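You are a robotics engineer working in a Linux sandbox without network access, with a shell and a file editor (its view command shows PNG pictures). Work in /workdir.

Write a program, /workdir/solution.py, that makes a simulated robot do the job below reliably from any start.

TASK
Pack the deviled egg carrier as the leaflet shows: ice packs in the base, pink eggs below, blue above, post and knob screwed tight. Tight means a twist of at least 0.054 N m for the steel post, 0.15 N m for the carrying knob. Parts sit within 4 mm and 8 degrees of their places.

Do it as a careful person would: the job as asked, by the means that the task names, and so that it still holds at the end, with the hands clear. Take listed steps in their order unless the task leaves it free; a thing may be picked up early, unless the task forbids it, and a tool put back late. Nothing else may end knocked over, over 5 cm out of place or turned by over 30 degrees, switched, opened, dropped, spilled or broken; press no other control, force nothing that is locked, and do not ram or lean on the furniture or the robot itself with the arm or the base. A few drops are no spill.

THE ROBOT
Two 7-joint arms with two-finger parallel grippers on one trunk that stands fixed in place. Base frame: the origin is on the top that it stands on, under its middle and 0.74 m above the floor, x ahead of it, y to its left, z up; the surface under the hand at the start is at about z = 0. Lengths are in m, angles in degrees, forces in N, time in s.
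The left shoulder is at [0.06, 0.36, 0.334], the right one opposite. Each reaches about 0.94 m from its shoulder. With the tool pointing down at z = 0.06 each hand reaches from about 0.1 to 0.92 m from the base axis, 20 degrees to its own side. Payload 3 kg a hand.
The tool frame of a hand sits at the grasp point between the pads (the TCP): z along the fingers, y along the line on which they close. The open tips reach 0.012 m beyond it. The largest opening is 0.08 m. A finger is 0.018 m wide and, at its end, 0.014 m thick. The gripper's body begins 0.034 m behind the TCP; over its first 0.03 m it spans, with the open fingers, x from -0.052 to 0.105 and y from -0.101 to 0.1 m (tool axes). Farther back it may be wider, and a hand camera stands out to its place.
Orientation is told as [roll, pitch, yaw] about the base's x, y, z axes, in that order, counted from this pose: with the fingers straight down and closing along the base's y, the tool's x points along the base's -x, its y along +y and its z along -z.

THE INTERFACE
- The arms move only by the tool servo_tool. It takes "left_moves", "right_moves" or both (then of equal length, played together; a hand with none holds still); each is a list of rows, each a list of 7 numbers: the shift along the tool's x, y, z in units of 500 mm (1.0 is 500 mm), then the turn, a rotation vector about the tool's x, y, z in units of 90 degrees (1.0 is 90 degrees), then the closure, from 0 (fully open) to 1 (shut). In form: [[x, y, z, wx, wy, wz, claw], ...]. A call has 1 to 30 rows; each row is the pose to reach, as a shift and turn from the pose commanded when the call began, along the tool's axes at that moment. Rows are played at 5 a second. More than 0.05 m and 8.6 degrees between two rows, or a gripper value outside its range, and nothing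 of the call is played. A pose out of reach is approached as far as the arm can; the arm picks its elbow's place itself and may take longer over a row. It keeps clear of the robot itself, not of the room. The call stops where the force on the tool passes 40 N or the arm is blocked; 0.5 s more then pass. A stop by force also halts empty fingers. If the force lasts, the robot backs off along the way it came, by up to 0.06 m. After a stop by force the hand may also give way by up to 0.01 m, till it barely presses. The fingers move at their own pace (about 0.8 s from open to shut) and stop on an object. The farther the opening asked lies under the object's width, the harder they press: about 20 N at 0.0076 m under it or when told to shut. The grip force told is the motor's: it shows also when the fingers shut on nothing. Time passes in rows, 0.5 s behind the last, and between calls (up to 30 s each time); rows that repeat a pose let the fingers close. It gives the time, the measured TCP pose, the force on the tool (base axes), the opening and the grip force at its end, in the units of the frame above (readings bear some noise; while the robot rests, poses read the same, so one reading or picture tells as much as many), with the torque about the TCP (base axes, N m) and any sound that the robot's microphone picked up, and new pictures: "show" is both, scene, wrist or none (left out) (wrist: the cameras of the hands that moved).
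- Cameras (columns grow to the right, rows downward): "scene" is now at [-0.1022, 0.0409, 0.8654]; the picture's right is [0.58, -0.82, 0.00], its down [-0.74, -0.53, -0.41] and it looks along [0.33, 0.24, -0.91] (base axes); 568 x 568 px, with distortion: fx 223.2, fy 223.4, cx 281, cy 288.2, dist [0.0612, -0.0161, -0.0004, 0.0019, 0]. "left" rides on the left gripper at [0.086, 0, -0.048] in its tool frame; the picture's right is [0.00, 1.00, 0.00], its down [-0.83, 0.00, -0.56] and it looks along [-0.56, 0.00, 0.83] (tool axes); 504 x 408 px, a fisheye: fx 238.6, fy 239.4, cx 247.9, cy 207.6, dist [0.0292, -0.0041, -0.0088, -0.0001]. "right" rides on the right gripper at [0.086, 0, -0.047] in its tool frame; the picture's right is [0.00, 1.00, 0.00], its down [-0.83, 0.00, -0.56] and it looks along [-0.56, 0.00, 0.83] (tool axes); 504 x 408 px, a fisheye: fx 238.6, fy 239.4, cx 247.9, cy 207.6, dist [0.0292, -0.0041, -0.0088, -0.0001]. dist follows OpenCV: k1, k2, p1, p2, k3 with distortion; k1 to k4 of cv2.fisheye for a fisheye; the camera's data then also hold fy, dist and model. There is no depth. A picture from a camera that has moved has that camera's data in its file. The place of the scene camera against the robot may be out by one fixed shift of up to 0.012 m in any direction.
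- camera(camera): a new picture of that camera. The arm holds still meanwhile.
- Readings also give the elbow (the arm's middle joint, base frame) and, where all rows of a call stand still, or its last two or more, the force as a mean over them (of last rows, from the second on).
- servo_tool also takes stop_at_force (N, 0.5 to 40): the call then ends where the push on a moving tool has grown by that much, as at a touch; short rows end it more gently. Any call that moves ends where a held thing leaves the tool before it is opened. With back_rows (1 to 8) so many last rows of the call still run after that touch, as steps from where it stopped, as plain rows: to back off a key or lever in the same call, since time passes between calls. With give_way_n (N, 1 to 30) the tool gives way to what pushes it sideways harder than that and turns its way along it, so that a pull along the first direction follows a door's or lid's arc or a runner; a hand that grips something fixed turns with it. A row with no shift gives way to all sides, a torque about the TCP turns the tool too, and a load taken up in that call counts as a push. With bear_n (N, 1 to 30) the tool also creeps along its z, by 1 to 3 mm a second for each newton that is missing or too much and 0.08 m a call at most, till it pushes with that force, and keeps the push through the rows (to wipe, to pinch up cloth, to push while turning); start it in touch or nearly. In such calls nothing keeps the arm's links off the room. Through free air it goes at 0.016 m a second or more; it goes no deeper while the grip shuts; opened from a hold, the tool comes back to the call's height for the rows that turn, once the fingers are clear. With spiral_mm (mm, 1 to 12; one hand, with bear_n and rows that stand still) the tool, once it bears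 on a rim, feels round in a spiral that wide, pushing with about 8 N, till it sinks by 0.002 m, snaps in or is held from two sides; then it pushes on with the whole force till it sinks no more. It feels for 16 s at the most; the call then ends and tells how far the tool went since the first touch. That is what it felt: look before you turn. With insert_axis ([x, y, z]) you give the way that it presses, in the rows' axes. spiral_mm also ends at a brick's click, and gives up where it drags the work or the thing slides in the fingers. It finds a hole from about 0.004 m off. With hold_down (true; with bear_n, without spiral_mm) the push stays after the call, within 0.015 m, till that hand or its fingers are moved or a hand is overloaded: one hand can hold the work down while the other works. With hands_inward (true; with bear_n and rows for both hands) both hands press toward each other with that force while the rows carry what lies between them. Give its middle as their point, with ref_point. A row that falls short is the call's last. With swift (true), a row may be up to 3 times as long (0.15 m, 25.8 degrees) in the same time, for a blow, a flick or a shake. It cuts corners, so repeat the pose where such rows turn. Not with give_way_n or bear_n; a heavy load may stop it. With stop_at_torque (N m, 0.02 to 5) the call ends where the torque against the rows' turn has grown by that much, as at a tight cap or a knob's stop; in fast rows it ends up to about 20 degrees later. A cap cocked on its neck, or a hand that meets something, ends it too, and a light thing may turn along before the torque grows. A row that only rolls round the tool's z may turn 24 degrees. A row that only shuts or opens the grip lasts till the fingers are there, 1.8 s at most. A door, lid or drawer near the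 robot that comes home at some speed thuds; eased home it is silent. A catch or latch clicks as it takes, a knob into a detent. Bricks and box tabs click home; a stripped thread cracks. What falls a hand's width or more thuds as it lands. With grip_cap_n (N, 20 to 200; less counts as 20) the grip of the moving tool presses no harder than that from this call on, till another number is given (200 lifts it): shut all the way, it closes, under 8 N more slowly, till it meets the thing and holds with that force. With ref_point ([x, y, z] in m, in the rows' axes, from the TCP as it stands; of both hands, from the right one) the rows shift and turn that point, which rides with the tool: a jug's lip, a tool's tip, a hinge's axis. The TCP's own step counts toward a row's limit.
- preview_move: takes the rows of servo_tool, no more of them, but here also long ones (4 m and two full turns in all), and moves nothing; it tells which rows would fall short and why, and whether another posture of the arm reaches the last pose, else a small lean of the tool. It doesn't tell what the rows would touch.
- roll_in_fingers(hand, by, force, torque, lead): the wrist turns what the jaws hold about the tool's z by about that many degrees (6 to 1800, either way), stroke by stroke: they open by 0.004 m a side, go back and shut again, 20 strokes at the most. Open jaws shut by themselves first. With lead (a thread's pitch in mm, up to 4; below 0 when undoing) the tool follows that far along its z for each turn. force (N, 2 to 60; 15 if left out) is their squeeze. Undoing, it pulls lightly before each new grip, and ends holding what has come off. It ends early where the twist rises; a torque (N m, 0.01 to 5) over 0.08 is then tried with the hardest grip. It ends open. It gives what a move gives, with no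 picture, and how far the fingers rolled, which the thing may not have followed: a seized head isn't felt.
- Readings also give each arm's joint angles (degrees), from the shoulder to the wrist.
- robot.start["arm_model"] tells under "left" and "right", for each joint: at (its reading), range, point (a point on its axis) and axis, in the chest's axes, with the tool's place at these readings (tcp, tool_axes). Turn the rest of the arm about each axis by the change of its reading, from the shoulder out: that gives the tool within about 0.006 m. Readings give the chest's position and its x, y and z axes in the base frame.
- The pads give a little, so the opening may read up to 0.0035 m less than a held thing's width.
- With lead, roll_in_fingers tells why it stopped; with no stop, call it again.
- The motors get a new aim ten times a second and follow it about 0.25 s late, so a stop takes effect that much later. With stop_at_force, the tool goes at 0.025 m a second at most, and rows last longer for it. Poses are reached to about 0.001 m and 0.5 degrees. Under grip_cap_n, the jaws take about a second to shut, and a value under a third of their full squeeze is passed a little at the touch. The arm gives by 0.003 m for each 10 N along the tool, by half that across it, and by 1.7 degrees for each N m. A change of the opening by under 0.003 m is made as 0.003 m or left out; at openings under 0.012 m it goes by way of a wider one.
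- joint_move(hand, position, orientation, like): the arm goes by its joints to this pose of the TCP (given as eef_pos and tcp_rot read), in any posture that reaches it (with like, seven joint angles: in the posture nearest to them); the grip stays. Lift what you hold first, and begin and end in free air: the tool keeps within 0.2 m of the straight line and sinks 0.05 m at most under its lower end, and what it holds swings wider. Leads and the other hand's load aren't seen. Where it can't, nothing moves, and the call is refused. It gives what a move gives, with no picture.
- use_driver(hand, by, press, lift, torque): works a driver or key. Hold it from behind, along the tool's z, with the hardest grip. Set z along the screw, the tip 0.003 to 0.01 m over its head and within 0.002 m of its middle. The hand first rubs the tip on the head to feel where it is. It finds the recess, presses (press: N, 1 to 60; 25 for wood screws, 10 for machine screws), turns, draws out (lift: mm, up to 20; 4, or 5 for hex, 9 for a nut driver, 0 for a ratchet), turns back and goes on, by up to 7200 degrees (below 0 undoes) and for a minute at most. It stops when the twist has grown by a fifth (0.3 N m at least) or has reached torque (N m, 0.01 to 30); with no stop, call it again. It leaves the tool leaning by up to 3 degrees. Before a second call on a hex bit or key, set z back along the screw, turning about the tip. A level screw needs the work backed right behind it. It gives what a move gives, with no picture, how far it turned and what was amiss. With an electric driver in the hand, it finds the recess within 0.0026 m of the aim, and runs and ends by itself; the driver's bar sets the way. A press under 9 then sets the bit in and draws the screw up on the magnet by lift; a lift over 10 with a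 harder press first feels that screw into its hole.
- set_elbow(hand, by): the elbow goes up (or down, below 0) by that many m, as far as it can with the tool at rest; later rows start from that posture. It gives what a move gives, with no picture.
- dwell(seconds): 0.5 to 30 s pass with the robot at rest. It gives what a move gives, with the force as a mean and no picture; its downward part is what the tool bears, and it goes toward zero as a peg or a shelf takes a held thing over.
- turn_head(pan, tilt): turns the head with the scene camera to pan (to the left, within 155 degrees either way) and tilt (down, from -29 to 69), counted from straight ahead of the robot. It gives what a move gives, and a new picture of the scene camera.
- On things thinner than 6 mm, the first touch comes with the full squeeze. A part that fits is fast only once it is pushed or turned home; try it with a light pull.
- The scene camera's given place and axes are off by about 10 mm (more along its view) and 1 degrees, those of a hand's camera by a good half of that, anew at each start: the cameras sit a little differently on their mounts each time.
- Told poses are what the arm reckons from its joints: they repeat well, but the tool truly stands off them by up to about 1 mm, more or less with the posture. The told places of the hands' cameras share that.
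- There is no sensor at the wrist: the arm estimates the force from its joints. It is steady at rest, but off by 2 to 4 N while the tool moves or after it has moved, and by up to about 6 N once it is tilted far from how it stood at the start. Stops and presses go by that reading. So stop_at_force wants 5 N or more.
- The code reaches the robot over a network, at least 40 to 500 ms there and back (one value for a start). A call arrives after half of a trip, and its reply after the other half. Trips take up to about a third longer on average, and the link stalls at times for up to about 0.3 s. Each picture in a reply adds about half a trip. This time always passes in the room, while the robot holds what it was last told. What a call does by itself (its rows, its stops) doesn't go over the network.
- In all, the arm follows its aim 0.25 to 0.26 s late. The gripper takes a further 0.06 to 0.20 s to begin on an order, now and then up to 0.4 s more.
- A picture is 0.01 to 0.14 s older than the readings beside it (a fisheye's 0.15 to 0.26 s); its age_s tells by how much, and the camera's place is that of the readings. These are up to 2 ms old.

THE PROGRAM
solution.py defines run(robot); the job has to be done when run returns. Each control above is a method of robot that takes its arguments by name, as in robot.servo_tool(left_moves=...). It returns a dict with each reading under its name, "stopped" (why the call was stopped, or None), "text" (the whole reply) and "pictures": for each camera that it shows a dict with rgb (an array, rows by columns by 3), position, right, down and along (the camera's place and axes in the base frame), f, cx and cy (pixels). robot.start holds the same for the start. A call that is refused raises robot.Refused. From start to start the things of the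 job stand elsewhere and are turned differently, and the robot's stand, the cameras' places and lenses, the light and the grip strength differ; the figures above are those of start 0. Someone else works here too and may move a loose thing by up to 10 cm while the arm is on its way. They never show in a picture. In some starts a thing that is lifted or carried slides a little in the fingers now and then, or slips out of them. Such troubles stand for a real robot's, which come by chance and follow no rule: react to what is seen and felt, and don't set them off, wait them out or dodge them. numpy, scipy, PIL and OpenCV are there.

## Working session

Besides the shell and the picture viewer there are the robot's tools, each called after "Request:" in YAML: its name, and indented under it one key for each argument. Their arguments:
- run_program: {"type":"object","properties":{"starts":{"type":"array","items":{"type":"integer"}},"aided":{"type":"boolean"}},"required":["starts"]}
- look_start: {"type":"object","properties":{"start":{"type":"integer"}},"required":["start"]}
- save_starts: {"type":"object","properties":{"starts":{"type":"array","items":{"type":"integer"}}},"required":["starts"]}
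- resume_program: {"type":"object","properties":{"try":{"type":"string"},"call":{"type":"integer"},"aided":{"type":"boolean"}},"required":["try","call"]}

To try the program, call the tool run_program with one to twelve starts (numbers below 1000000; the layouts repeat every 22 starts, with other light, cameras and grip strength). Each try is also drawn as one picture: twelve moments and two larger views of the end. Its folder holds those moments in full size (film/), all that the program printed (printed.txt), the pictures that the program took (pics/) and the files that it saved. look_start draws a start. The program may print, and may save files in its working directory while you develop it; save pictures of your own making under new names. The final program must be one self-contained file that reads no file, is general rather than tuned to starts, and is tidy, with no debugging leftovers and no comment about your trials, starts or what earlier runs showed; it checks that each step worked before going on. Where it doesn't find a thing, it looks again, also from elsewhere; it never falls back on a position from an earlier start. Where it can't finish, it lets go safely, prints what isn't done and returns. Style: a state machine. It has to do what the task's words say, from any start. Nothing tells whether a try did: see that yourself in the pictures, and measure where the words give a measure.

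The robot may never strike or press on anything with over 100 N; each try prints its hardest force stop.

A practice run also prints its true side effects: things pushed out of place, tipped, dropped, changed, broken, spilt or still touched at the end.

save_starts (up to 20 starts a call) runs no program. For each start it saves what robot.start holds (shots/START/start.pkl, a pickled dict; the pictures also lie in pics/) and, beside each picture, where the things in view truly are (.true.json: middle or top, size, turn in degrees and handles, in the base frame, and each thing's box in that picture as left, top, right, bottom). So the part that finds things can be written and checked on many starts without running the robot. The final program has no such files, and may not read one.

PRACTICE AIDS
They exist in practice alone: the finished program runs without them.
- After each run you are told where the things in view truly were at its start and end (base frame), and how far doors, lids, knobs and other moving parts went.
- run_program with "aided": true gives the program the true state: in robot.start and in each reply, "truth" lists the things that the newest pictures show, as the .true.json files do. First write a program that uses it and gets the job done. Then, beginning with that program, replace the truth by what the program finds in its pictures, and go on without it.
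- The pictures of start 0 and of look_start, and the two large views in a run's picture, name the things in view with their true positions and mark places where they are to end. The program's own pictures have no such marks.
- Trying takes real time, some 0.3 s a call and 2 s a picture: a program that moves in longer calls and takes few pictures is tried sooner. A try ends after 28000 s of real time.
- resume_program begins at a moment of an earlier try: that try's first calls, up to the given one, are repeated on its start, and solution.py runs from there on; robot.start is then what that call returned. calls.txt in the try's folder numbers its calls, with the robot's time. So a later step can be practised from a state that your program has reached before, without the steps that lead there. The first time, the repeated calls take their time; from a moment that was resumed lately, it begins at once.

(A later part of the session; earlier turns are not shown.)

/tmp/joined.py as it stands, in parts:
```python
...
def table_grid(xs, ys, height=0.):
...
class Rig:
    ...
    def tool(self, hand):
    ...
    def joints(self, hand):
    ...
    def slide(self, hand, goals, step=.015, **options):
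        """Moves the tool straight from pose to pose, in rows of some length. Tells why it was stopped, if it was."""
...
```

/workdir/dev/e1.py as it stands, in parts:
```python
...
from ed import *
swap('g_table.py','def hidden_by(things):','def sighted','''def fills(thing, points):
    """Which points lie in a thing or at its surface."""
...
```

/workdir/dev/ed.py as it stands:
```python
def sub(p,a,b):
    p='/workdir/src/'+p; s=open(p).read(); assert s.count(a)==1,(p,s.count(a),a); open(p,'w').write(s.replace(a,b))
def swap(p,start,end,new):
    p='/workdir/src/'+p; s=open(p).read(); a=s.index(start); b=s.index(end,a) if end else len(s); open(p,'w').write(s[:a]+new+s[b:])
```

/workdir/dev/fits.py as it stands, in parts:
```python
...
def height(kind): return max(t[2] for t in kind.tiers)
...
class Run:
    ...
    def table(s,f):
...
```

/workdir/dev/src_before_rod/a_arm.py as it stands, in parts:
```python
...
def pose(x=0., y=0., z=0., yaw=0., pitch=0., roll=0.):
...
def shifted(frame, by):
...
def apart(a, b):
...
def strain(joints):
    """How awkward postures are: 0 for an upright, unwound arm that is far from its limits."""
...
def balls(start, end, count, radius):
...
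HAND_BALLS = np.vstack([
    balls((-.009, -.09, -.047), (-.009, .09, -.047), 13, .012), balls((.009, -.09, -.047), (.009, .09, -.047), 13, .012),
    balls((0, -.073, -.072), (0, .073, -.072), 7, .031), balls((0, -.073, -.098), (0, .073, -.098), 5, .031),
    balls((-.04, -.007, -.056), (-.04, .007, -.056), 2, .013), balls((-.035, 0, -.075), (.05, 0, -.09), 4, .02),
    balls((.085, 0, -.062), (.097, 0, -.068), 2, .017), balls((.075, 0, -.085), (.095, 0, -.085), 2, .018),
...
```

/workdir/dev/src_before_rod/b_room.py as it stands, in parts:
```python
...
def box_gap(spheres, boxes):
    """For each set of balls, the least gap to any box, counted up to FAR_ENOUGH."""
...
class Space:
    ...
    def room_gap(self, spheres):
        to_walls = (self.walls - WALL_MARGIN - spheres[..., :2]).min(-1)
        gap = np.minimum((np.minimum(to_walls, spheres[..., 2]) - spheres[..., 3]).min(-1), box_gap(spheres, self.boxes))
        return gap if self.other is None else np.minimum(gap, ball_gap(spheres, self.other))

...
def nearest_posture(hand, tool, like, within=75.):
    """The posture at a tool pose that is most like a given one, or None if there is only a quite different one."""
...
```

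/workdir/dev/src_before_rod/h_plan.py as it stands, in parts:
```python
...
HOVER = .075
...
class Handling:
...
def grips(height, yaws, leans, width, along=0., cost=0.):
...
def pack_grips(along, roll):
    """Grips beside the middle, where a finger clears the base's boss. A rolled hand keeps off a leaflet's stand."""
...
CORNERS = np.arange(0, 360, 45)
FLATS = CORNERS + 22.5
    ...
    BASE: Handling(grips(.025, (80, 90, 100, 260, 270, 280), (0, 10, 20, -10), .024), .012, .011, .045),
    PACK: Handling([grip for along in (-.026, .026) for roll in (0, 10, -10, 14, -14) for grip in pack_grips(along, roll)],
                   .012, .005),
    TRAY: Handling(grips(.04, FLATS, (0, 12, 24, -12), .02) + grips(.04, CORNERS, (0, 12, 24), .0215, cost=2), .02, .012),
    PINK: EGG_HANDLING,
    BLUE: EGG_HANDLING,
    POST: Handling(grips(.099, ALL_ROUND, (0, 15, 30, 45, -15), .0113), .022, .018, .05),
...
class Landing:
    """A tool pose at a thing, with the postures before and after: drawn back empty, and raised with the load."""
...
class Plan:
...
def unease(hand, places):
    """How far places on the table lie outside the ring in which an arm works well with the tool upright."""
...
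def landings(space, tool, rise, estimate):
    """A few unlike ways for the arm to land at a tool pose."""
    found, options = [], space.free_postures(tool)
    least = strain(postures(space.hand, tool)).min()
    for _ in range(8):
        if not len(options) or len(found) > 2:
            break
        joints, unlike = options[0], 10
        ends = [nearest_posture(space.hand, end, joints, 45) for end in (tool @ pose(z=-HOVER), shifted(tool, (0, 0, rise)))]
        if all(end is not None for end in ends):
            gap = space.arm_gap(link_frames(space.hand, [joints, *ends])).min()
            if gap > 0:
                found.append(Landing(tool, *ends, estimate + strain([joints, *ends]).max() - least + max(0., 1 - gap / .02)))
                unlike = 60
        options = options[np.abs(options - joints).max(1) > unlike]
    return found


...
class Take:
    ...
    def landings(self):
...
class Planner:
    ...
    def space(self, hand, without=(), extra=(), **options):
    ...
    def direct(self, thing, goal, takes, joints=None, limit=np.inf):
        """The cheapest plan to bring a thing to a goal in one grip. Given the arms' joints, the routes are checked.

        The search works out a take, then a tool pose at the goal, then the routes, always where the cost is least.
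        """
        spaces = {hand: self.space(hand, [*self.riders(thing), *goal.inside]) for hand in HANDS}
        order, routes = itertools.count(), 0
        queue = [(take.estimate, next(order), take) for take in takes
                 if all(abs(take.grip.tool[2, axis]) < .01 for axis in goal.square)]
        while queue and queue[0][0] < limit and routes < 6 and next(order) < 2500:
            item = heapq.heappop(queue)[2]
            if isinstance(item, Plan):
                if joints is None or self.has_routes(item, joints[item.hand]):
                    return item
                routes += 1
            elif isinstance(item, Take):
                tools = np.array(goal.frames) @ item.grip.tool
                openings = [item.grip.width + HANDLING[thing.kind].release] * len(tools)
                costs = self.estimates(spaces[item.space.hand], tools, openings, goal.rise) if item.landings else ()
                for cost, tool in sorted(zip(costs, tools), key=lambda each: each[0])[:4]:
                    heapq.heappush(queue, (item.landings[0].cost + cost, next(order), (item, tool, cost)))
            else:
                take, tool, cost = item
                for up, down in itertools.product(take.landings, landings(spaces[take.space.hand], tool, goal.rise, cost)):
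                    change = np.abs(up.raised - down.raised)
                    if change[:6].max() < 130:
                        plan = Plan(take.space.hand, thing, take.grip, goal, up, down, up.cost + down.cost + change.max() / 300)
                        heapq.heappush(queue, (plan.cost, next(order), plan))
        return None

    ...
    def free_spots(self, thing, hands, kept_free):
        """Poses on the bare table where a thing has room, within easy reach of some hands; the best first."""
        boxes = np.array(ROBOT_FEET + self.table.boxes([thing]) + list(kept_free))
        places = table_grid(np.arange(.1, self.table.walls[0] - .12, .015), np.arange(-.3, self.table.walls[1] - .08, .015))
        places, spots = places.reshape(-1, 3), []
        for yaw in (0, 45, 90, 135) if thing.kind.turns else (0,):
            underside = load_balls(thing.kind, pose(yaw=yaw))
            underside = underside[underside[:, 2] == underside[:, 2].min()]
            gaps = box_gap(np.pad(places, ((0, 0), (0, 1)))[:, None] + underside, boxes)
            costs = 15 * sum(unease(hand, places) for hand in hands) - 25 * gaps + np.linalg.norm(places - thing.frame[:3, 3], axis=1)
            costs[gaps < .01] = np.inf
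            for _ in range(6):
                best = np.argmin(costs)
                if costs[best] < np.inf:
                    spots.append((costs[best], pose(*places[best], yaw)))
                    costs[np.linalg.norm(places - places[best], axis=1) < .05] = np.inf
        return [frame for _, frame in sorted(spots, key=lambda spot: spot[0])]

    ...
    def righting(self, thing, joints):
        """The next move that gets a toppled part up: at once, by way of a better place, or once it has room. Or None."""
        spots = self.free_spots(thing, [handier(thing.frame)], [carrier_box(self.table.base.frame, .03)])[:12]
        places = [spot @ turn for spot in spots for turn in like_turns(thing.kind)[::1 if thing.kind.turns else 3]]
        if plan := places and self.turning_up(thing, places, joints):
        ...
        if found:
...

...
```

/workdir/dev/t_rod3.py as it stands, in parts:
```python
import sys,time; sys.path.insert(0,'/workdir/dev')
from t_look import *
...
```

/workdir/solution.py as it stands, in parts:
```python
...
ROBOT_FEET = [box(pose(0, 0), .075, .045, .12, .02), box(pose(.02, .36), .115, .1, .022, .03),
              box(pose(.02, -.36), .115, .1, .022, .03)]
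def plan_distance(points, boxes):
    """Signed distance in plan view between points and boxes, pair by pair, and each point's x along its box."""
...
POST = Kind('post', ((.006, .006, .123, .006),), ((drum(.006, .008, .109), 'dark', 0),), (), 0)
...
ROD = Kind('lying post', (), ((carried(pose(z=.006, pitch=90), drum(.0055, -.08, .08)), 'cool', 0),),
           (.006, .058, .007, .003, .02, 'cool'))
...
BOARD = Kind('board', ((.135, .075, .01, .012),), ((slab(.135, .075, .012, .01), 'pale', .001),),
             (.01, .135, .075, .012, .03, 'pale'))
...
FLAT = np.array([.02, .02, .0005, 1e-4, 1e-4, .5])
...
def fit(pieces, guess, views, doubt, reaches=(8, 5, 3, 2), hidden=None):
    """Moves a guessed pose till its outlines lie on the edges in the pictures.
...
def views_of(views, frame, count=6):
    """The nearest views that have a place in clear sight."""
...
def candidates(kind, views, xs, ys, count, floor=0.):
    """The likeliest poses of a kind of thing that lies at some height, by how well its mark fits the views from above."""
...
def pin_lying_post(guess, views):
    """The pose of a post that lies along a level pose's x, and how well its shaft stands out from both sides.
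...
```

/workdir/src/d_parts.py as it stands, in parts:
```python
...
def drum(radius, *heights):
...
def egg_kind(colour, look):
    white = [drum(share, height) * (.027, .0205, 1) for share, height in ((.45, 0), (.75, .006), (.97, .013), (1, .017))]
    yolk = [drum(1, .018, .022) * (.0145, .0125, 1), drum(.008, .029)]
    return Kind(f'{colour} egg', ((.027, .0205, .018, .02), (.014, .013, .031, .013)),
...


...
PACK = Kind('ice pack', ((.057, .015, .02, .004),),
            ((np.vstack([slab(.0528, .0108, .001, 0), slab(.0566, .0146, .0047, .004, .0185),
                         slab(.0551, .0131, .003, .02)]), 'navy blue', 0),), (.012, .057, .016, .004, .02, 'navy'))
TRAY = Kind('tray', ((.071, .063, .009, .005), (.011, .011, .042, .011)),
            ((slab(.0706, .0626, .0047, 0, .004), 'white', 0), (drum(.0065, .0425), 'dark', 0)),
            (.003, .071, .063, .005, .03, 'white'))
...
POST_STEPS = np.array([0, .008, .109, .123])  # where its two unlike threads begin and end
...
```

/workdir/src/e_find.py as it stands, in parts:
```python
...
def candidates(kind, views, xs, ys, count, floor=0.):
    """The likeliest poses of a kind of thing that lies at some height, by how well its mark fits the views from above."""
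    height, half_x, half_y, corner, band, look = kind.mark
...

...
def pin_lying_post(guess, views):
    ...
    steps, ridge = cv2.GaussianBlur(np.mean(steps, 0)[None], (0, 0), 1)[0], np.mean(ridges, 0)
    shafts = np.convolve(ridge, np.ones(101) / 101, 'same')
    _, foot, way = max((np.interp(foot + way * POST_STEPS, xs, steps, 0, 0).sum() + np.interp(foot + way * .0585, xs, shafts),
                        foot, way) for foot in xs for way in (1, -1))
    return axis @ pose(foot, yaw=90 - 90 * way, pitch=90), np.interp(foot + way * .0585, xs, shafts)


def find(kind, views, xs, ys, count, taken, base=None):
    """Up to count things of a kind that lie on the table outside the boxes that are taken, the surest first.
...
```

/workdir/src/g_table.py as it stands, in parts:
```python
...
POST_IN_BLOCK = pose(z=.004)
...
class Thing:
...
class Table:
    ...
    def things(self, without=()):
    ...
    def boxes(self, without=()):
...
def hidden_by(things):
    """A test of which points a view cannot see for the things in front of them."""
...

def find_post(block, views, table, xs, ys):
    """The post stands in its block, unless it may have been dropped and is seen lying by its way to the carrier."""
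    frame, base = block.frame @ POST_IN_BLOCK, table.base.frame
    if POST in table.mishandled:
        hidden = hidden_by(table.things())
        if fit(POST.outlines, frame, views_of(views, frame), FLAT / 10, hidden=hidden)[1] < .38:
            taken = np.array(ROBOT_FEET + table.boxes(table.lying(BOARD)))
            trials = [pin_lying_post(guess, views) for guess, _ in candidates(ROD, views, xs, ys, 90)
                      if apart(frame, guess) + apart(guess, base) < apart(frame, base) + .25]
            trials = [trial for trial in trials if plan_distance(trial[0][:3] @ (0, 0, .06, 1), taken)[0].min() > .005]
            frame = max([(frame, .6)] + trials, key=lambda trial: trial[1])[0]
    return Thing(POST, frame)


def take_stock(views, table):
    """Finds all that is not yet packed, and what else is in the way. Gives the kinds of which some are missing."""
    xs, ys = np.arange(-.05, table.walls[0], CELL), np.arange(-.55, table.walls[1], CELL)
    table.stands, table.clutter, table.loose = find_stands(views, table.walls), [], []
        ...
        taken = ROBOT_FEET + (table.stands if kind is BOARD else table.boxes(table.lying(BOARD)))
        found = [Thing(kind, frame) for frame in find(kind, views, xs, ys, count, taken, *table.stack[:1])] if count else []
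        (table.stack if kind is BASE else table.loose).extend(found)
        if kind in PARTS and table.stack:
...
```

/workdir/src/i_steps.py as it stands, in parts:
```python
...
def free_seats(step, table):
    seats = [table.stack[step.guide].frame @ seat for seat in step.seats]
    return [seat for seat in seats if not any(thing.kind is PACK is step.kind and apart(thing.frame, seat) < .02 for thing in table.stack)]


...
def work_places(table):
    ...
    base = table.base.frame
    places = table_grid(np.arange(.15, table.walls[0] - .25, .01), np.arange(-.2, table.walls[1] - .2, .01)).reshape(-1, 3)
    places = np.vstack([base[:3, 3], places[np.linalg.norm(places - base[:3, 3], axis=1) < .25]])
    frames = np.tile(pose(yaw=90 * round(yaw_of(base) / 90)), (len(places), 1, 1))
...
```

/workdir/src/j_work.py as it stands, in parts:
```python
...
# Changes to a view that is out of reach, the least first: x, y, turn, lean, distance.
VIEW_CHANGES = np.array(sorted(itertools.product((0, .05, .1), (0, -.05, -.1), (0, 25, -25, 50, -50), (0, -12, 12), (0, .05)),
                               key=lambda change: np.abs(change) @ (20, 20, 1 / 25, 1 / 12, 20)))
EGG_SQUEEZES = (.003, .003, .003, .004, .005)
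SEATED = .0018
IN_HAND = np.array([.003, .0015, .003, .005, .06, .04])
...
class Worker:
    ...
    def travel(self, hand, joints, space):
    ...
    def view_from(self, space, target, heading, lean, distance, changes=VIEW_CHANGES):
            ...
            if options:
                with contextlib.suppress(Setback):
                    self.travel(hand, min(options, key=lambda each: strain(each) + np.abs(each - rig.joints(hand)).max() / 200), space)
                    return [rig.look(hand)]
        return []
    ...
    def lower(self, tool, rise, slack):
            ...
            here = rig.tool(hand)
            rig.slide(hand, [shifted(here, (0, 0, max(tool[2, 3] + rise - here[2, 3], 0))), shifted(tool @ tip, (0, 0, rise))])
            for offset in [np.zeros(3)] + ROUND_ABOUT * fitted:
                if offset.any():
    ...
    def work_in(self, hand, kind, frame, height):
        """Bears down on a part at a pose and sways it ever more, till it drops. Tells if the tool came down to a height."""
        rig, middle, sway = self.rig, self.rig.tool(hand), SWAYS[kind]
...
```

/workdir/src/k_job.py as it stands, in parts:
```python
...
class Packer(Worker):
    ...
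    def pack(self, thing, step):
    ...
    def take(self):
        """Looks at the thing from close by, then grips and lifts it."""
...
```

```bash
cd /workdir && cat > /tmp/e7.py <<'E'
import sys; sys.path.insert(0,'/workdir/dev')
from ed import *
sub('a_arm.py', """    balls((-.009, -.09, -.047), (-.009, .09, -.047), 13, .012), balls((.009, -.09, -.047), (.009, .09, -.047), 13, .012),
""", """    balls((-.009, -.09, -.047), (-.009, .09, -.047), 13, .012),
    balls((.009, -.09, -.047), (.009, .09, -.047), 13, .012),
""")
sub('b_room.py', """        gap = np.minimum((np.minimum(to_walls, spheres[..., 2]) - spheres[..., 3]).min(-1), box_gap(spheres, self.boxes))
""", """        to_room = (np.minimum(to_walls, spheres[..., 2]) - spheres[..., 3]).min(-1)
        gap = np.minimum(to_room, box_gap(spheres, self.boxes))
""")
sub('d_parts.py', """    white = [drum(share, height) * (.027, .0205, 1) for share, height in ((.45, 0), (.75, .006), (.97, .013), (1, .017))]
""", """    profile = (.45, 0), (.75, .006), (.97, .013), (1, .017)
    white = [drum(share, height) * (.027, .0205, 1) for share, height in profile]
""")
sub('e_find.py', "The likeliest poses of a kind of thing that lies at some height, by how well its mark fits the views from above.", "The likeliest poses of a kind of thing at some height, by how well its mark fits the views from above.")
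sub('e_find.py', """    shafts = np.convolve(ridge, np.ones(101) / 101, 'same')
    _, foot, way = max((np.interp(foot + way * POST_STEPS, xs, steps, 0, 0).sum() + np.interp(foot + way * .0585, xs, shafts),
                        foot, way) for foot in xs for way in (1, -1))
    return axis @ pose(foot, yaw=90 - 90 * way, pitch=90), np.interp(foot + way * .0585, xs, shafts)
""", """    trials = []
    for foot, way in itertools.product(xs, (1, -1)):
        shaft = np.interp(foot + way * np.linspace(*POST_STEPS[1:3]), xs, ridge, 0, 0).mean()
        trials.append((shaft + np.interp(foot + way * POST_STEPS, xs, steps, 0, 0).sum(), shaft, foot, way))
    _, shaft, foot, way = max(trials)
    return axis @ pose(foot, yaw=90 - 90 * way, pitch=90), shaft
""")
sub('g_table.py', """        found = [Thing(kind, frame) for frame in find(kind, views, xs, ys, count, taken, *table.stack[:1])] if count else []
""", """        frames = find(kind, views, xs, ys, count, taken, *table.stack[:1]) if count else []
        found = [Thing(kind, frame) for frame in frames]
""")
sub('h_plan.py', """    PACK: Handling([grip for along in (-.026, .026) for roll in (0, 10, -10, 14, -14) for grip in pack_grips(along, roll)],
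                   .012, .005),
    TRAY: Handling(grips(.04, FLATS, (0, 12, 24, -12), .02) + grips(.04, CORNERS, (0, 12, 24), .0215, cost=2), .02, .012),
""", """    PACK: Handling([grip for along in (-.026, .026) for roll in (0, 10, -10, 14, -14)
                    for grip in pack_grips(along, roll)], .012, .005),
    TRAY: Handling(grips(.04, FLATS, (0, 12, 24, -12), .02)
                   + grips(.04, CORNERS, (0, 12, 24), .0215, cost=2), .02, .012),
""")
sub('h_plan.py', """        ends = [nearest_posture(space.hand, end, joints, 45) for end in (tool @ pose(z=-HOVER), shifted(tool, (0, 0, rise)))]
""", """        ends = [nearest_posture(space.hand, end, joints, 45)
                for end in (tool @ pose(z=-HOVER), shifted(tool, (0, 0, rise)))]
""")
sub('h_plan.py', """                found.append(Landing(tool, *ends, estimate + strain([joints, *ends]).max() - least + max(0., 1 - gap / .02)))
""", """                cost = estimate + strain([joints, *ends]).max() - least + max(0., 1 - gap / .02)
                found.append(Landing(tool, *ends, cost))
""")
sub('h_plan.py', """                for up, down in itertools.product(take.landings, landings(spaces[take.space.hand], tool, goal.rise, cost)):
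""", """                hand = take.space.hand
                for up, down in itertools.product(take.landings, landings(spaces[hand], tool, goal.rise, cost)):
""")
sub('h_plan.py', "plan = Plan(take.space.hand, thing, take.grip,", "plan = Plan(hand, thing, take.grip,")
sub('h_plan.py', """        places = table_grid(np.arange(.1, self.table.walls[0] - .12, .015), np.arange(-.3, self.table.walls[1] - .08, .015))
        places, spots = places.reshape(-1, 3), []
""", """        xs, ys = np.arange(.1, self.table.walls[0] - .12, .015), np.arange(-.3, self.table.walls[1] - .08, .015)
        places, spots = table_grid(xs, ys).reshape(-1, 3), []
""")
sub('h_plan.py', """            costs = 15 * sum(unease(hand, places) for hand in hands) - 25 * gaps + np.linalg.norm(places - thing.frame[:3, 3], axis=1)
""", """            costs = (15 * sum(unease(hand, places) for hand in hands) - 25 * gaps
                     + np.linalg.norm(places - thing.frame[:3, 3], axis=1))
""")
sub('h_plan.py', "The next move that gets a toppled part up: at once, by way of a better place, or once it has room. Or None.", "The next move, if any, that gets a toppled part up: at once, by way of a better place, or by making room.")
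sub('i_steps.py', """    return [seat for seat in seats if not any(thing.kind is PACK is step.kind and apart(thing.frame, seat) < .02 for thing in table.stack)]
""", """    packs = [thing for thing in table.stack if thing.kind is PACK and step.kind is PACK]
    return [seat for seat in seats if all(apart(pack.frame, seat) >= .02 for pack in packs)]
""")
sub('i_steps.py', """    places = table_grid(np.arange(.15, table.walls[0] - .25, .01), np.arange(-.2, table.walls[1] - .2, .01)).reshape(-1, 3)
""", """    xs, ys = np.arange(.15, table.walls[0] - .25, .01), np.arange(-.2, table.walls[1] - .2, .01)
    places = table_grid(xs, ys).reshape(-1, 3)
""")
sub('j_work.py', """VIEW_CHANGES = np.array(sorted(itertools.product((0, .05, .1), (0, -.05, -.1), (0, 25, -25, 50, -50), (0, -12, 12), (0, .05)),
                               key=lambda change: np.abs(change) @ (20, 20, 1 / 25, 1 / 12, 20)))
""", """VIEW_CHANGES = np.array(sorted(
    itertools.product((0, .05, .1), (0, -.05, -.1), (0, 25, -25, 50, -50), (0, -12, 12), (0, .05)),
    key=lambda change: np.abs(change) @ (20, 20, 1 / 25, 1 / 12, 20)))
""")
sub('j_work.py', """                with contextlib.suppress(Setback):
                    self.travel(hand, min(options, key=lambda each: strain(each) + np.abs(each - rig.joints(hand)).max() / 200), space)
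""", """                best = min(options, key=lambda each: strain(each) + np.abs(each - rig.joints(hand)).max() / 200)
                with contextlib.suppress(Setback):
                    self.travel(hand, best, space)
""")
sub('j_work.py', """            rig.slide(hand, [shifted(here, (0, 0, max(tool[2, 3] + rise - here[2, 3], 0))), shifted(tool @ tip, (0, 0, rise))])
""", """            clear = shifted(here, (0, 0, max(tool[2, 3] + rise - here[2, 3], 0)))
            rig.slide(hand, [clear, shifted(tool @ tip, (0, 0, rise))])
""")
sub('j_work.py', "Bears down on a part at a pose and sways it ever more, till it drops. Tells if the tool came down to a height.", "Bears down on a part at a pose and sways it ever more till it drops. Tells if the tool sank to a height.")
E
python3 /tmp/e7.py && ./build.sh && awk 'length>120 {print FILENAME":"FNR": "$0}' src/*.py; python3 dev/t_rod3.py | grep "^  "; python3 -m pyflakes --version; python3 - <<'E'
import ast,re,glob
src=''.join(open(f).read() for f in sorted(glob.glob('/workdir/src/*.py')))
t=ast.parse(src); names=set()
for n in ast.walk(t):
    if isinstance(n,(ast.FunctionDef,ast.ClassDef)): names.add(n.name)
    elif isinstance(n,ast.Name) and isinstance(n.ctx,ast.Store): names.add(n.id)
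    elif isinstance(n,ast.Attribute) and isinstance(n.ctx,ast.Store): names.add(n.attr)
    elif isinstance(n,ast.arg): names.add(n.arg)
print([n for n in names if len(re.findall(r'\b'+n+r'\b',src))<2])
import builtins
used={n.id for n in ast.walk(t) if isinstance(n,ast.Name) and isinstance(n.ctx,ast.Load)}
imp={a.asname or a.name for n in ast.walk(t) if isinstance(n,(ast.Import,ast.ImportFrom)) for a in n.names}
print('undefined',used-names-imp-set(dir(builtins)), 'unused imports', imp-used)
print([l for l in src.split('\n') if re.search(r'start \d|trial run|debug|TODO|truth',l)])
E
```

```text
2660 solution.py
     [ 0.05 -1.    0.  ] [-0.03  1.   -0.  ] 0.82 [-0.   1.5 -1.7] 1.8
     [-0.82  0.58  0.  ] [-0.87  0.49 -0.  ] 0.82 [-1.9  1.8 -1.1] 1.9
     [-0.4  -0.92  0.  ] [ 0.36  0.93 -0.  ] 0.83 [0.1 0.3 0.1] 1.6
     [ 0.48 -0.88  0.  ] [ 0.46 -0.89 -0.  ] 0.72 [   0.  -170.8  282.9] 1.9
     [ 0.76  0.66 -0.  ] [ 0.75  0.66 -0.  ] 0.88 [-2.   1.  -0.9] 1.9
[]
undefined {'refusal'} unused imports set()
[]
python3.13: No module named pyflakes
```

```bash
cd /workdir && cat > /tmp/e8.py <<'E'
import sys; sys.path.insert(0,'/workdir/dev')
from ed import *
swap('g_table.py','def find_post(', 'def take_stock(', '''def find_post(block, views, table, xs, ys):
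    """The post stands in its block, unless it may have been dropped and is seen lying by its way to the carrier."""
    standing, base, hidden = block.frame @ POST_IN_BLOCK, table.base.frame, hidden_by(table.things())
    post = Thing(POST, standing)
    if POST not in table.mishandled:
        return post
    if fit(POST.outlines, standing, views_of(views, standing), FLAT / 10, hidden=hidden)[1] < .38:
        taken, best = np.array(ROBOT_FEET + table.boxes(table.lying(BOARD))), .24
        for guess, score in candidates(ROD, views, xs, ys, 90):
            if apart(standing, guess) + apart(guess, base) < apart(standing, base) + .25:
                lying, shaft = pin_lying_post(guess, views)
                if shaft * score > best and plan_distance(lying[:3] @ (0, 0, .06, 1), taken)[0].min() > .005:
                    post.frame, best = lying, shaft * score
    return post


''')
E
python3 /tmp/e8.py && ./build.sh && python3 dev/t_rod3.py | grep "^  "; ./build.sh final; cp solution.py dev/final_v1.py; python3 -c "
import importlib.util as u; s=u.spec_from_file_location('s','/workdir/solution.py'); m=u.module_from_spec(s); import sys; sys.modules['s']=m; s.loader.exec_module(m); print('ok')"
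```

```text
2662 solution.py
     [-0.04  1.   -0.  ] [-0.03  1.    0.  ] 0.84 [-0.   1.3 -2. ] 1.7
     [-0.86  0.5   0.  ] [-0.87  0.49 -0.  ] 0.82 [-1.9  1.8 -1.1] 1.8
     [0.34 0.94 0.  ] [ 0.36  0.93 -0.  ] 0.83 [0.2 0.2 0.3] 1.6
     [-0.27 -0.96 -0.  ] [ 0.29  0.96 -0.  ] 0.89 [0.  0.1 0.8] 1.9
     [ 0.76  0.66 -0.  ] [ 0.75  0.66 -0.  ] 0.88 [-2.   1.  -0.9] 2.0
2581 solution.py
ok
```

Request:
run_program:
  starts: [880,904,927,951,976,1003,1028,1053]

```text
start 880: the program ran to its end; ended at 1041 s after 481 calls; force stops 0; side effects: none; picture: runs/059_start880/film.png
truly, at the start (base frame, m): carrier base middle [0.301, 0.43, 0.017], turned -89.0 degrees; ice pack middle [0.414, 0.416, 0.01], turned -83.0 degrees; ice pack middle [0.47, 0.419, 0.01], turned -90.0 degrees; egg tray middle [0.183, 0.202, 0.021], turned -4.0 degrees; pink deviled egg middle [0.076, 0.568, 0.016], turned 59.0 degrees; pink deviled egg middle [0.382, 0.609, 0.026], turned 149.0 degrees; pink deviled egg middle [0.311, 0.766, 0.016], turned -42.0 degrees; pink deviled egg middle [0.298, 0.646, 0.026], turned 96.0 degrees; egg tray middle [0.424, 0.264, 0.021], turned -88.0 degrees; blue deviled egg middle [0.27, 0.562, 0.026], turned 85.0 degrees; blue deviled egg middle [0.144, 0.465, 0.016], turned -64.0 degrees; blue deviled egg middle [0.168, 0.662, 0.016], turned -176.0 degrees; blue deviled egg middle [0.42, 0.535, 0.016], turned 173.0 degrees; clear cover middle [0.545, 0.069, 0.054], turned 107.0 degrees; steel post middle [0.238, 0.073, 0.066], turned -78.0 degrees; carrying knob middle [0.389, 0.041, 0.017], turned 161.0 degrees
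truly, at the end (base frame, m): carrier base middle [0.411, 0.45, 0.017], turned -92.0 degrees; egg tray middle [0.411, 0.45, 0.091], turned 87.0 degrees; pink deviled egg middle [0.446, 0.41, 0.046], turned 88.0 degrees; pink deviled egg middle [0.449, 0.488, 0.046], turned 87.0 degrees; pink deviled egg middle [0.374, 0.413, 0.046], turned -92.0 degrees; egg tray middle [0.411, 0.45, 0.049], turned -92.0 degrees; blue deviled egg middle [0.373, 0.413, 0.088], turned -92.0 degrees; blue deviled egg middle [0.445, 0.41, 0.088], turned -92.0 degrees; blue deviled egg middle [0.449, 0.488, 0.088], turned 88.0 degrees; blue deviled egg middle [0.377, 0.491, 0.088], turned 88.0 degrees; clear cover middle [0.411, 0.45, 0.077], turned 87.0 degrees; carrying knob middle [0.411, 0.45, 0.147], turned 123.0 degrees
  136 s  ice pack is in place
  172 s  ice pack is in place
  199 s  blue egg is set down elsewhere
  224 s  base is set down elsewhere
  294 s  lower tray is in place
  329 s  pink egg is in place
  357 s  pink egg is in place
  387 s  pink egg is in place
  414 s  pink egg is in place
  443 s  post is in place
  563 s  post is tight
  606 s  upper tray is in place
  638 s  blue egg is in place
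  667 s  blue egg is in place
  698 s  blue egg is in place
  726 s  blue egg is set down elsewhere
  754 s  blue egg is in place
  800 s  cover is in place
  828 s  knob is in place
 1024 s  knob is tight
 1041 s  the carrier is packed

start 904: the program ran to its end; ended at 505 s after 340 calls; force stops 1, the hardest at 40 N; side effects: none; picture: runs/059_start904/film.png
truly, at the start (base frame, m): carrier base middle [0.301, 0.44, 0.017], turned -91.0 degrees; ice pack middle [0.419, 0.423, 0.01], turned -95.0 degrees; ice pack middle [0.472, 0.421, 0.01], turned -91.0 degrees; egg tray middle [0.262, 0.26, 0.021], turned -77.0 degrees; pink deviled egg middle [0.162, 0.439, 0.016], turned 90.0 degrees; pink deviled egg middle [0.173, 0.528, 0.016], turned 75.0 degrees; pink deviled egg middle [0.521, 0.769, 0.016], turned 178.0 degrees; pink deviled egg middle [0.468, 0.667, 0.026], turned -164.0 degrees; egg tray middle [0.421, 0.267, 0.021], turned -90.0 degrees; blue deviled egg middle [0.087, 0.586, 0.016], turned -25.0 degrees; blue deviled egg middle [0.244, 0.655, 0.026], turned -43.0 degrees; blue deviled egg middle [0.294, 0.787, 0.016], turned -104.0 degrees; blue deviled egg middle [0.392, 0.572, 0.026], turned 45.0 degrees; clear cover middle [0.467, 0.051, 0.054], turned 119.0 degrees; steel post middle [0.245, 0.06, 0.066], turned -76.0 degrees; carrying knob middle [0.118, 0.176, 0.017], turned 164.0 degrees
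truly, at the end (base frame, m): carrier base middle [0.409, 0.451, 0.017], turned -91.0 degrees; egg tray middle [0.262, 0.26, 0.021], turned -77.0 degrees; pink deviled egg middle [0.161, 0.439, 0.016], turned 96.0 degrees; pink deviled egg middle [0.372, 0.412, 0.047], turned 90.0 degrees; pink deviled egg middle [0.445, 0.49, 0.047], turned 89.0 degrees; pink deviled egg middle [0.373, 0.491, 0.047], turned -90.0 degrees; egg tray middle [0.409, 0.451, 0.049], turned -91.0 degrees; blue deviled egg middle [0.087, 0.586, 0.016], turned -25.0 degrees; blue deviled egg middle [0.244, 0.655, 0.026], turned -43.0 degrees; blue deviled egg middle [0.294, 0.787, 0.016], turned -104.0 degrees; blue deviled egg middle [0.392, 0.572, 0.026], turned 45.0 degrees; clear cover middle [0.467, 0.051, 0.054], turned 119.0 degrees; steel post middle [0.245, 0.06, 0.066], turned -76.0 degrees; carrying knob middle [0.118, 0.176, 0.017], turned 164.0 degrees
  121 s  ice pack is in place
  153 s  ice pack is set down elsewhere
  184 s  ice pack is in place
  205 s  base is set down elsewhere
  270 s  lower tray is in place
  297 s  pink egg is in place
  359 s  trouble in take: the fingers did not close on the pink egg
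  364 s  trouble in survey: the left arm was stopped on its way: stopped (left hand): the force on the tool passed its limit at 40 N (the readings are from after the stop); the commanded pose is now the measured one
  438 s  pink egg is in place
  460 s  pink egg is in place
  473 s  trouble in put: joint_move was refused: it found no way there; nothing moved
  478 s  trouble in retry: the pink egg does not go down into its place
  481 s  trouble in recover: the pink egg does not go down into its place
  484 s  trouble in recover: the pink egg does not go down into its place
  486 s  trouble in recover: the pink egg does not go down into its place
  489 s  trouble in recover: the pink egg does not go down into its place
  492 s  trouble in recover: the pink egg does not go down into its place
  492 s  not done: pink egg, post, upper tray, blue egg, blue egg, blue egg, blue egg, cover, knob

start 927: the program ran to its end; ended at 1145 s after 501 calls; force stops 0; side effects: none; picture: runs/059_start927/film.png
truly, at the start (base frame, m): carrier base middle [0.297, 0.445, 0.017], turned -90.0 degrees; ice pack middle [0.413, 0.447, 0.01], turned -98.0 degrees; ice pack middle [0.469, 0.442, 0.01], turned -93.0 degrees; egg tray middle [0.201, 0.255, 0.021], turned -88.0 degrees; pink deviled egg middle [0.15, 0.564, 0.016], turned -144.0 degrees; pink deviled egg middle [0.179, 0.471, 0.016], turned -16.0 degrees; pink deviled egg middle [0.186, 0.755, 0.016], turned 133.0 degrees; pink deviled egg middle [0.467, 0.716, 0.018], turned 7.0 degrees; egg tray middle [0.384, 0.275, 0.021], turned -90.0 degrees; blue deviled egg middle [0.416, 0.786, 0.016], turned 85.0 degrees; blue deviled egg middle [0.39, 0.648, 0.026], turned 86.0 degrees; blue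 deviled egg middle [0.14, 0.657, 0.016], turned 12.0 degrees; blue deviled egg middle [0.44, 0.536, 0.018], turned 180.0 degrees; clear cover middle [0.417, 0.056, 0.054], turned 168.0 degrees; steel post middle [0.146, 0.062, 0.066], turned -127.0 degrees; carrying knob middle [0.175, 0.141, 0.017], turned 169.0 degrees
truly, at the end (base frame, m): carrier base middle [0.407, 0.461, 0.017], turned -92.0 degrees; egg tray middle [0.407, 0.462, 0.091], turned -91.0 degrees; pink deviled egg middle [0.445, 0.499, 0.046], turned -93.0 degrees; pink deviled egg middle [0.442, 0.422, 0.046], turned -92.0 degrees; pink deviled egg middle [0.37, 0.424, 0.046], turned 88.0 degrees; egg tray middle [0.407, 0.462, 0.049], turned -92.0 degrees; blue deviled egg middle [0.372, 0.502, 0.088], turned 89.0 degrees; blue deviled egg middle [0.371, 0.424, 0.088], turned 89.0 degrees; blue deviled egg middle [0.441, 0.422, 0.088], turned -92.0 degrees; blue deviled egg middle [0.444, 0.5, 0.088], turned 90.0 degrees; clear cover middle [0.407, 0.462, 0.077], turned -93.0 degrees; carrying knob middle [0.407, 0.462, 0.147], turned 10.0 degrees
  147 s  ice pack is in place
  180 s  ice pack is set down elsewhere
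  212 s  ice pack is in place
  250 s  blue egg is set down elsewhere
  278 s  base is set down elsewhere
  353 s  lower tray is in place
  388 s  pink egg is in place
  416 s  pink egg is in place
  448 s  pink egg is in place
  476 s  pink egg is in place
  504 s  post is in place
  625 s  post is tight
  665 s  tray is set down elsewhere
  713 s  upper tray is in place
  746 s  blue egg is in place
  778 s  blue egg is in place
  807 s  blue egg is in place
  843 s  blue egg is in place
  890 s  cover is in place
  930 s  knob is in place
 1127 s  knob is tight
 1145 s  the carrier is packed

start 951: the program ran to its end; ended at 1290 s after 554 calls; force stops 0; side effects: none; picture: runs/059_start951/film.png
truly, at the start (base frame, m): carrier base middle [0.22, 0.128, 0.017], turned 179.0 degrees; ice pack middle [0.389, 0.133, 0.01], turned 98.0 degrees; ice pack middle [0.476, 0.143, 0.01], turned 81.0 degrees; egg tray middle [0.274, -0.08, 0.021], turned -95.0 degrees; pink deviled egg middle [0.048, 0.215, 0.016], turned -149.0 degrees; pink deviled egg middle [0.385, 0.338, 0.026], turned -17.0 degrees; pink deviled egg middle [0.31, 0.491, 0.016], turned -127.0 degrees; pink deviled egg middle [0.594, 0.365, 0.016], turned -66.0 degrees; egg tray middle [0.432, -0.023, 0.021], turned -82.0 degrees; blue deviled egg middle [0.257, 0.308, 0.026], turned -97.0 degrees; blue deviled egg middle [0.25, 0.395, 0.026], turned 56.0 degrees; blue deviled egg middle [0.479, 0.29, 0.026], turned 19.0 degrees; blue deviled egg middle [0.385, 0.264, 0.026], turned -106.0 degrees; clear cover middle [0.524, -0.279, 0.054], turned 99.0 degrees; steel post middle [0.212, -0.252, 0.066], turned -113.0 degrees; carrying knob middle [0.156, 0.02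, 0.017], turned 21.0 degrees
truly, at the end (base frame, m): carrier base middle [0.349, 0.137, 0.017], turned 171.0 degrees; egg tray middle [0.349, 0.137, 0.091], turned -9.0 degrees; pink deviled egg middle [0.305, 0.106, 0.046], turned 172.0 degrees; pink deviled egg middle [0.383, 0.095, 0.046], turned 172.0 degrees; pink deviled egg middle [0.316, 0.178, 0.046], turned 170.0 degrees; egg tray middle [0.349, 0.136, 0.049], turned -9.0 degrees; blue deviled egg middle [0.316, 0.179, 0.088], turned 172.0 degrees; blue deviled egg middle [0.305, 0.108, 0.088], turned -8.0 degrees; blue deviled egg middle [0.393, 0.167, 0.088], turned -9.0 degrees; blue deviled egg middle [0.381, 0.095, 0.088], turned 170.0 degrees; clear cover middle [0.35, 0.137, 0.077], turned 172.0 degrees; carrying knob middle [0.349, 0.137, 0.147], turned -22.0 degrees
  118 s  trouble in take: the ice pack has slipped out of the fingers
  208 s  ice pack is in place
  240 s  ice pack is in place
  252 s  trouble in take: the base has slipped out of the fingers
  338 s  base is set down elsewhere
  414 s  lower tray is in place
  448 s  pink egg is in place
  490 s  pink egg is in place
  525 s  pink egg is in place
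  556 s  pink egg is in place
  589 s  post is in place
  712 s  post is tight
  750 s  upper tray is in place
  786 s  blue egg is in place
  825 s  blue egg is in place
  862 s  blue egg is in place
  897 s  blue egg is in place
  933 s  trouble in put: the right arm was stopped on its way: stopped (right hand): the held thing left the tool; the commanded pose is now the measured one
  933 s  trouble in recover: the cover has slipped out of the fingers
 1032 s  cover is in place
 1071 s  knob is in place
 1275 s  knob is tight
 1290 s  the carrier is packed

start 976: the program ran to its end; ended at 1280 s after 577 calls; force stops 0; side effects: none; picture: runs/059_start976/film.png
truly, at the start (base frame, m): carrier base middle [0.253, 0.146, 0.017], turned -85.0 degrees; ice pack middle [0.393, 0.108, 0.01], turned -112.0 degrees; ice pack middle [0.487, 0.101, 0.01], turned -84.0 degrees; egg tray middle [0.268, -0.029, 0.021], turned -95.0 degrees; pink deviled egg middle [0.337, 0.461, 0.016], turned 57.0 degrees; pink deviled egg middle [0.052, 0.224, 0.016], turned -32.0 degrees; pink deviled egg middle [0.385, 0.293, 0.026], turned -87.0 degrees; pink deviled egg middle [0.557, 0.409, 0.016], turned 106.0 degrees; egg tray middle [0.428, -0.077, 0.021], turned -92.0 degrees; blue deviled egg middle [0.475, 0.296, 0.026], turned -7.0 degrees; blue deviled egg middle [0.27, 0.279, 0.026], turned -48.0 degrees; blue deviled egg middle [0.447, 0.451, 0.016], turned -76.0 degrees; blue deviled egg middle [0.25, 0.422, 0.018], turned -36.0 degrees; clear cover middle [0.421, -0.282, 0.054], turned -75.0 degrees; steel post middle [0.237, -0.275, 0.066], turned -68.0 degrees; carrying knob middle [0.091, -0.091, 0.017], turned 3.0 degrees
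truly, at the end (base frame, m): carrier base middle [0.36, 0.149, 0.017], turned -94.0 degrees; egg tray middle [0.36, 0.149, 0.049], turned -94.0 degrees; pink deviled egg middle [0.394, 0.108, 0.046], turned -93.0 degrees; pink deviled egg middle [0.326, 0.19, 0.046], turned -94.0 degrees; pink deviled egg middle [0.321, 0.112, 0.046], turned -94.0 degrees; egg tray middle [0.36, 0.149, 0.091], turned -94.0 degrees; blue deviled egg middle [0.327, 0.19, 0.088], turned 86.0 degrees; blue deviled egg middle [0.322, 0.113, 0.088], turned 85.0 degrees; blue deviled egg middle [0.4, 0.186, 0.088], turned -95.0 degrees; blue deviled egg middle [0.394, 0.108, 0.088], turned -96.0 degrees; clear cover middle [0.36, 0.149, 0.077], turned -94.0 degrees; carrying knob middle [0.36, 0.149, 0.147], turned 54.0 degrees
  124 s  ice pack is in place
  134 s  trouble in take: the fingers did not get down to the grip
  221 s  ice pack is set down elsewhere
  250 s  ice pack is in place
  285 s  blue egg is set down elsewhere
  310 s  base is set down elsewhere
  395 s  lower tray is in place
  429 s  pink egg is in place
  464 s  pink egg is in place
  499 s  pink egg is in place
  527 s  pink egg is in place
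  557 s  post is in place
  681 s  post is tight
  691 s  trouble in take: the fingers did not close on the tray
  789 s  upper tray is in place
  823 s  blue egg is in place
  856 s  blue egg is in place
  886 s  blue egg is in place
  930 s  blue egg is in place
 1030 s  cover is in place
 1064 s  knob is in place
 1264 s  knob is tight
 1280 s  the carrier is packed

start 1003: the program ran to its end; ended at 1072 s after 538 calls; force stops 0; side effects: none; picture: runs/059_start1003/film.png
truly, at the start (base frame, m): carrier base middle [0.249, 0.138, 0.017], turned -90.0 degrees; ice pack middle [0.376, 0.12, 0.01], turned -73.0 degrees; ice pack middle [0.468, 0.112, 0.01], turned -80.0 degrees; egg tray middle [0.272, -0.074, 0.021], turned -84.0 degrees; pink deviled egg middle [0.258, 0.478, 0.016], turned -163.0 degrees; pink deviled egg middle [0.422, 0.448, 0.016], turned -78.0 degrees; pink deviled egg middle [0.339, 0.477, 0.016], turned -91.0 degrees; egg tray middle [0.424, -0.053, 0.021], turned -88.0 degrees; blue deviled egg middle [0.28, 0.399, 0.026], turned 17.0 degrees; blue deviled egg middle [0.103, 0.197, 0.016], turned -93.0 degrees; blue deviled egg middle [0.533, 0.439, 0.016], turned -168.0 degrees; blue deviled egg middle [0.421, 0.239, 0.018], turned -14.0 degrees; clear cover middle [0.406, -0.271, 0.054], turned -95.0 degrees; steel post middle [0.151, -0.129, 0.066], turned -62.0 degrees; carrying knob middle [0.568, -0.197, 0.017], turned 172.0 degrees; leaflet middle [0.616, 0.103, 0.133], turned -90.0 degrees
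truly, at the end (base frame, m): carrier base middle [0.34, 0.13, 0.017], turned -93.0 degrees; egg tray middle [0.339, 0.13, 0.049], turned -93.0 degrees; pink deviled egg middle [0.374, 0.09, 0.046], turned -93.0 degrees; pink deviled egg middle [0.302, 0.093, 0.046], turned 88.0 degrees; egg tray middle [0.339, 0.13, 0.091], turned -93.0 degrees; blue deviled egg middle [0.305, 0.171, 0.088], turned -94.0 degrees; blue deviled egg middle [0.373, 0.09, 0.088], turned -93.0 degrees; blue deviled egg middle [0.377, 0.167, 0.088], turned 87.0 degrees; blue deviled egg middle [0.301, 0.093, 0.088], turned -93.0 degrees; clear cover middle [0.34, 0.13, 0.077], turned -92.0 degrees; steel post middle [0.34, 0.13, 0.082], turned -33.0 degrees; carrying knob middle [0.34, 0.13, 0.147], turned 102.0 degrees
  118 s  ice pack is in place
  138 s  ice pack is set down elsewhere
  163 s  ice pack is in place
  189 s  blue egg is set down elsewhere
  209 s  base is set down elsewhere
  234 s  trouble in take: the tray is not where it was
  322 s  lower tray is in place
  354 s  pink egg is in place
  378 s  pink egg is in place
  402 s  pink egg is in place
  426 s  blue egg is set down elsewhere
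  451 s  pink egg is set down elsewhere
  479 s  pink egg is in place
  502 s  post is in place
  622 s  post is tight
  657 s  upper tray is in place
  693 s  blue egg is in place
  717 s  blue egg is in place
  742 s  blue egg is in place
  779 s  blue egg is in place
  832 s  cover is in place
  857 s  knob is in place
 1056 s  knob is tight
 1072 s  the carrier is packed

start 1028: the program ran to its end; ended at 1207 s after 605 calls; force stops 1, the hardest at 40 N; side effects: none; picture: runs/059_start1028/film.png
truly, at the start (base frame, m): carrier base middle [0.283, 0.443, 0.017], turned -89.0 degrees; ice pack middle [0.421, 0.399, 0.01], turned -93.0 degrees; ice pack middle [0.48, 0.463, 0.01], turned -89.0 degrees; egg tray middle [0.224, 0.257, 0.021], turned -52.0 degrees; pink deviled egg middle [0.474, 0.759, 0.016], turned 107.0 degrees; pink deviled egg middle [0.148, 0.527, 0.016], turned -58.0 degrees; pink deviled egg middle [0.208, 0.779, 0.016], turned -135.0 degrees; pink deviled egg middle [0.451, 0.667, 0.026], turned -94.0 degrees; egg tray middle [0.428, 0.241, 0.021], turned -84.0 degrees; blue deviled egg middle [0.244, 0.569, 0.026], turned -53.0 degrees; blue deviled egg middle [0.477, 0.588, 0.026], turned 40.0 degrees; blue deviled egg middle [0.376, 0.569, 0.026], turned -72.0 degrees; blue deviled egg middle [0.134, 0.638, 0.016], turned -96.0 degrees; clear cover middle [0.547, 0.046, 0.054], turned -110.0 degrees; steel post middle [0.273, 0.117, 0.066], turned -80.0 degrees; carrying knob middle [0.138, 0.049, 0.017], turned -123.0 degrees
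truly, at the end (base frame, m): carrier base middle [0.409, 0.452, 0.017], turned -92.0 degrees; egg tray middle [0.409, 0.451, 0.091], turned -94.0 degrees; pink deviled egg middle [0.372, 0.415, 0.046], turned -91.0 degrees; pink deviled egg middle [0.442, 0.413, 0.047], turned 81.0 degrees; egg tray middle [0.408, 0.452, 0.049], turned -92.0 degrees; blue deviled egg middle [0.371, 0.415, 0.088], turned 86.0 degrees; blue deviled egg middle [0.376, 0.493, 0.088], turned 85.0 degrees; blue deviled egg middle [0.443, 0.41, 0.088], turned 86.0 degrees; blue deviled egg middle [0.447, 0.488, 0.088], turned -94.0 degrees; clear cover middle [0.408, 0.452, 0.077], turned -92.0 degrees; carrying knob middle [0.409, 0.452, 0.147], turned -102.0 degrees
  116 s  ice pack is in place
  151 s  ice pack is set down elsewhere
  179 s  ice pack is in place
  192 s  trouble in put: the left arm was stopped on its way: stopped (left hand): the held thing left the tool; the commanded pose is now the measured one
  192 s  trouble in recover: the base has slipped out of the fingers
  250 s  trouble in take: the fingers did not get down to the grip
  320 s  base is set down elsewhere
  386 s  lower tray is in place
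  412 s  pink egg is in place
  434 s  pink egg is in place
  440 s  trouble in take: the pink egg is not where it was
  513 s  pink egg is in place
  539 s  pink egg is in place
  565 s  post is in place
  682 s  post is tight
  710 s  tray is set down elsewhere
  726 s  trouble in put: the left arm was stopped on its way: stopped (left hand): the held thing left the tool; the commanded pose is now the measured one
  726 s  trouble in recover: the tray has slipped out of the fingers
  808 s  upper tray is in place
  837 s  blue egg is in place
  864 s  blue egg is in place
  892 s  blue egg is in place
  920 s  blue egg is in place
  962 s  cover is in place
  989 s  knob is in place
 1191 s  knob is tight
 1207 s  the carrier is packed

start 1053: the program ran to its end; ended at 1019 s after 514 calls; force stops 0; side effects: none; picture: runs/059_start1053/film.png
truly, at the start (base frame, m): carrier base middle [0.275, 0.463, 0.017], turned 91.0 degrees; ice pack middle [0.39, 0.453, 0.01], turned -86.0 degrees; ice pack middle [0.488, 0.409, 0.01], turned -74.0 degrees; egg tray middle [0.234, 0.243, 0.021], turned 32.0 degrees; pink deviled egg middle [0.253, 0.667, 0.026], turned -84.0 degrees; pink deviled egg middle [0.331, 0.629, 0.026], turned 55.0 degrees; pink deviled egg middle [0.135, 0.611, 0.016], turned 78.0 degrees; pink deviled egg middle [0.13, 0.769, 0.016], turned -142.0 degrees; egg tray middle [0.436, 0.244, 0.021], turned -106.0 degrees; blue deviled egg middle [0.38, 0.757, 0.016], turned 160.0 degrees; blue deviled egg middle [0.469, 0.559, 0.026], turned -44.0 degrees; blue deviled egg middle [0.413, 0.656, 0.026], turned -1.0 degrees; blue deviled egg middle [0.544, 0.721, 0.016], turned 175.0 degrees; clear cover middle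 [0.447, 0.042, 0.054], turned -23.0 degrees; steel post middle [0.275, 0.089, 0.066], turned -117.0 degrees; carrying knob middle [0.089, 0.134, 0.017], turned -79.0 degrees
truly, at the end (base frame, m): carrier base middle [0.421, 0.429, 0.017], turned 88.0 degrees; egg tray middle [0.422, 0.429, 0.091], turned -92.0 degrees; pink deviled egg middle [0.457, 0.389, 0.046], turned 88.0 degrees; pink deviled egg middle [0.384, 0.391, 0.046], turned 89.0 degrees; egg tray middle [0.422, 0.429, 0.049], turned -92.0 degrees; blue deviled egg middle [0.385, 0.392, 0.088], turned 88.0 degrees; blue deviled egg middle [0.457, 0.389, 0.088], turned -93.0 degrees; blue deviled egg middle [0.387, 0.469, 0.088], turned -92.0 degrees; blue deviled egg middle [0.46, 0.467, 0.088], turned 88.0 degrees; clear cover middle [0.421, 0.43, 0.077], turned 88.0 degrees; carrying knob middle [0.421, 0.429, 0.147], turned -34.0 degrees
  136 s  ice pack is in place
  161 s  ice pack is set down elsewhere
  192 s  ice pack is in place
  216 s  base is set down elsewhere
  279 s  lower tray is in place
  306 s  pink egg is in place
  328 s  pink egg is in place
  353 s  pink egg is in place
  379 s  pink egg is in place
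  403 s  post is in place
  520 s  post is tight
  568 s  upper tray is in place
  599 s  blue egg is in place
  626 s  blue egg is in place
  652 s  blue egg is in place
  678 s  blue egg is in place
  761 s  cover is in place
  789 s  knob is set down elsewhere
  822 s  knob is in place
 1005 s  knob is tight
 1019 s  the carrier is packed
```

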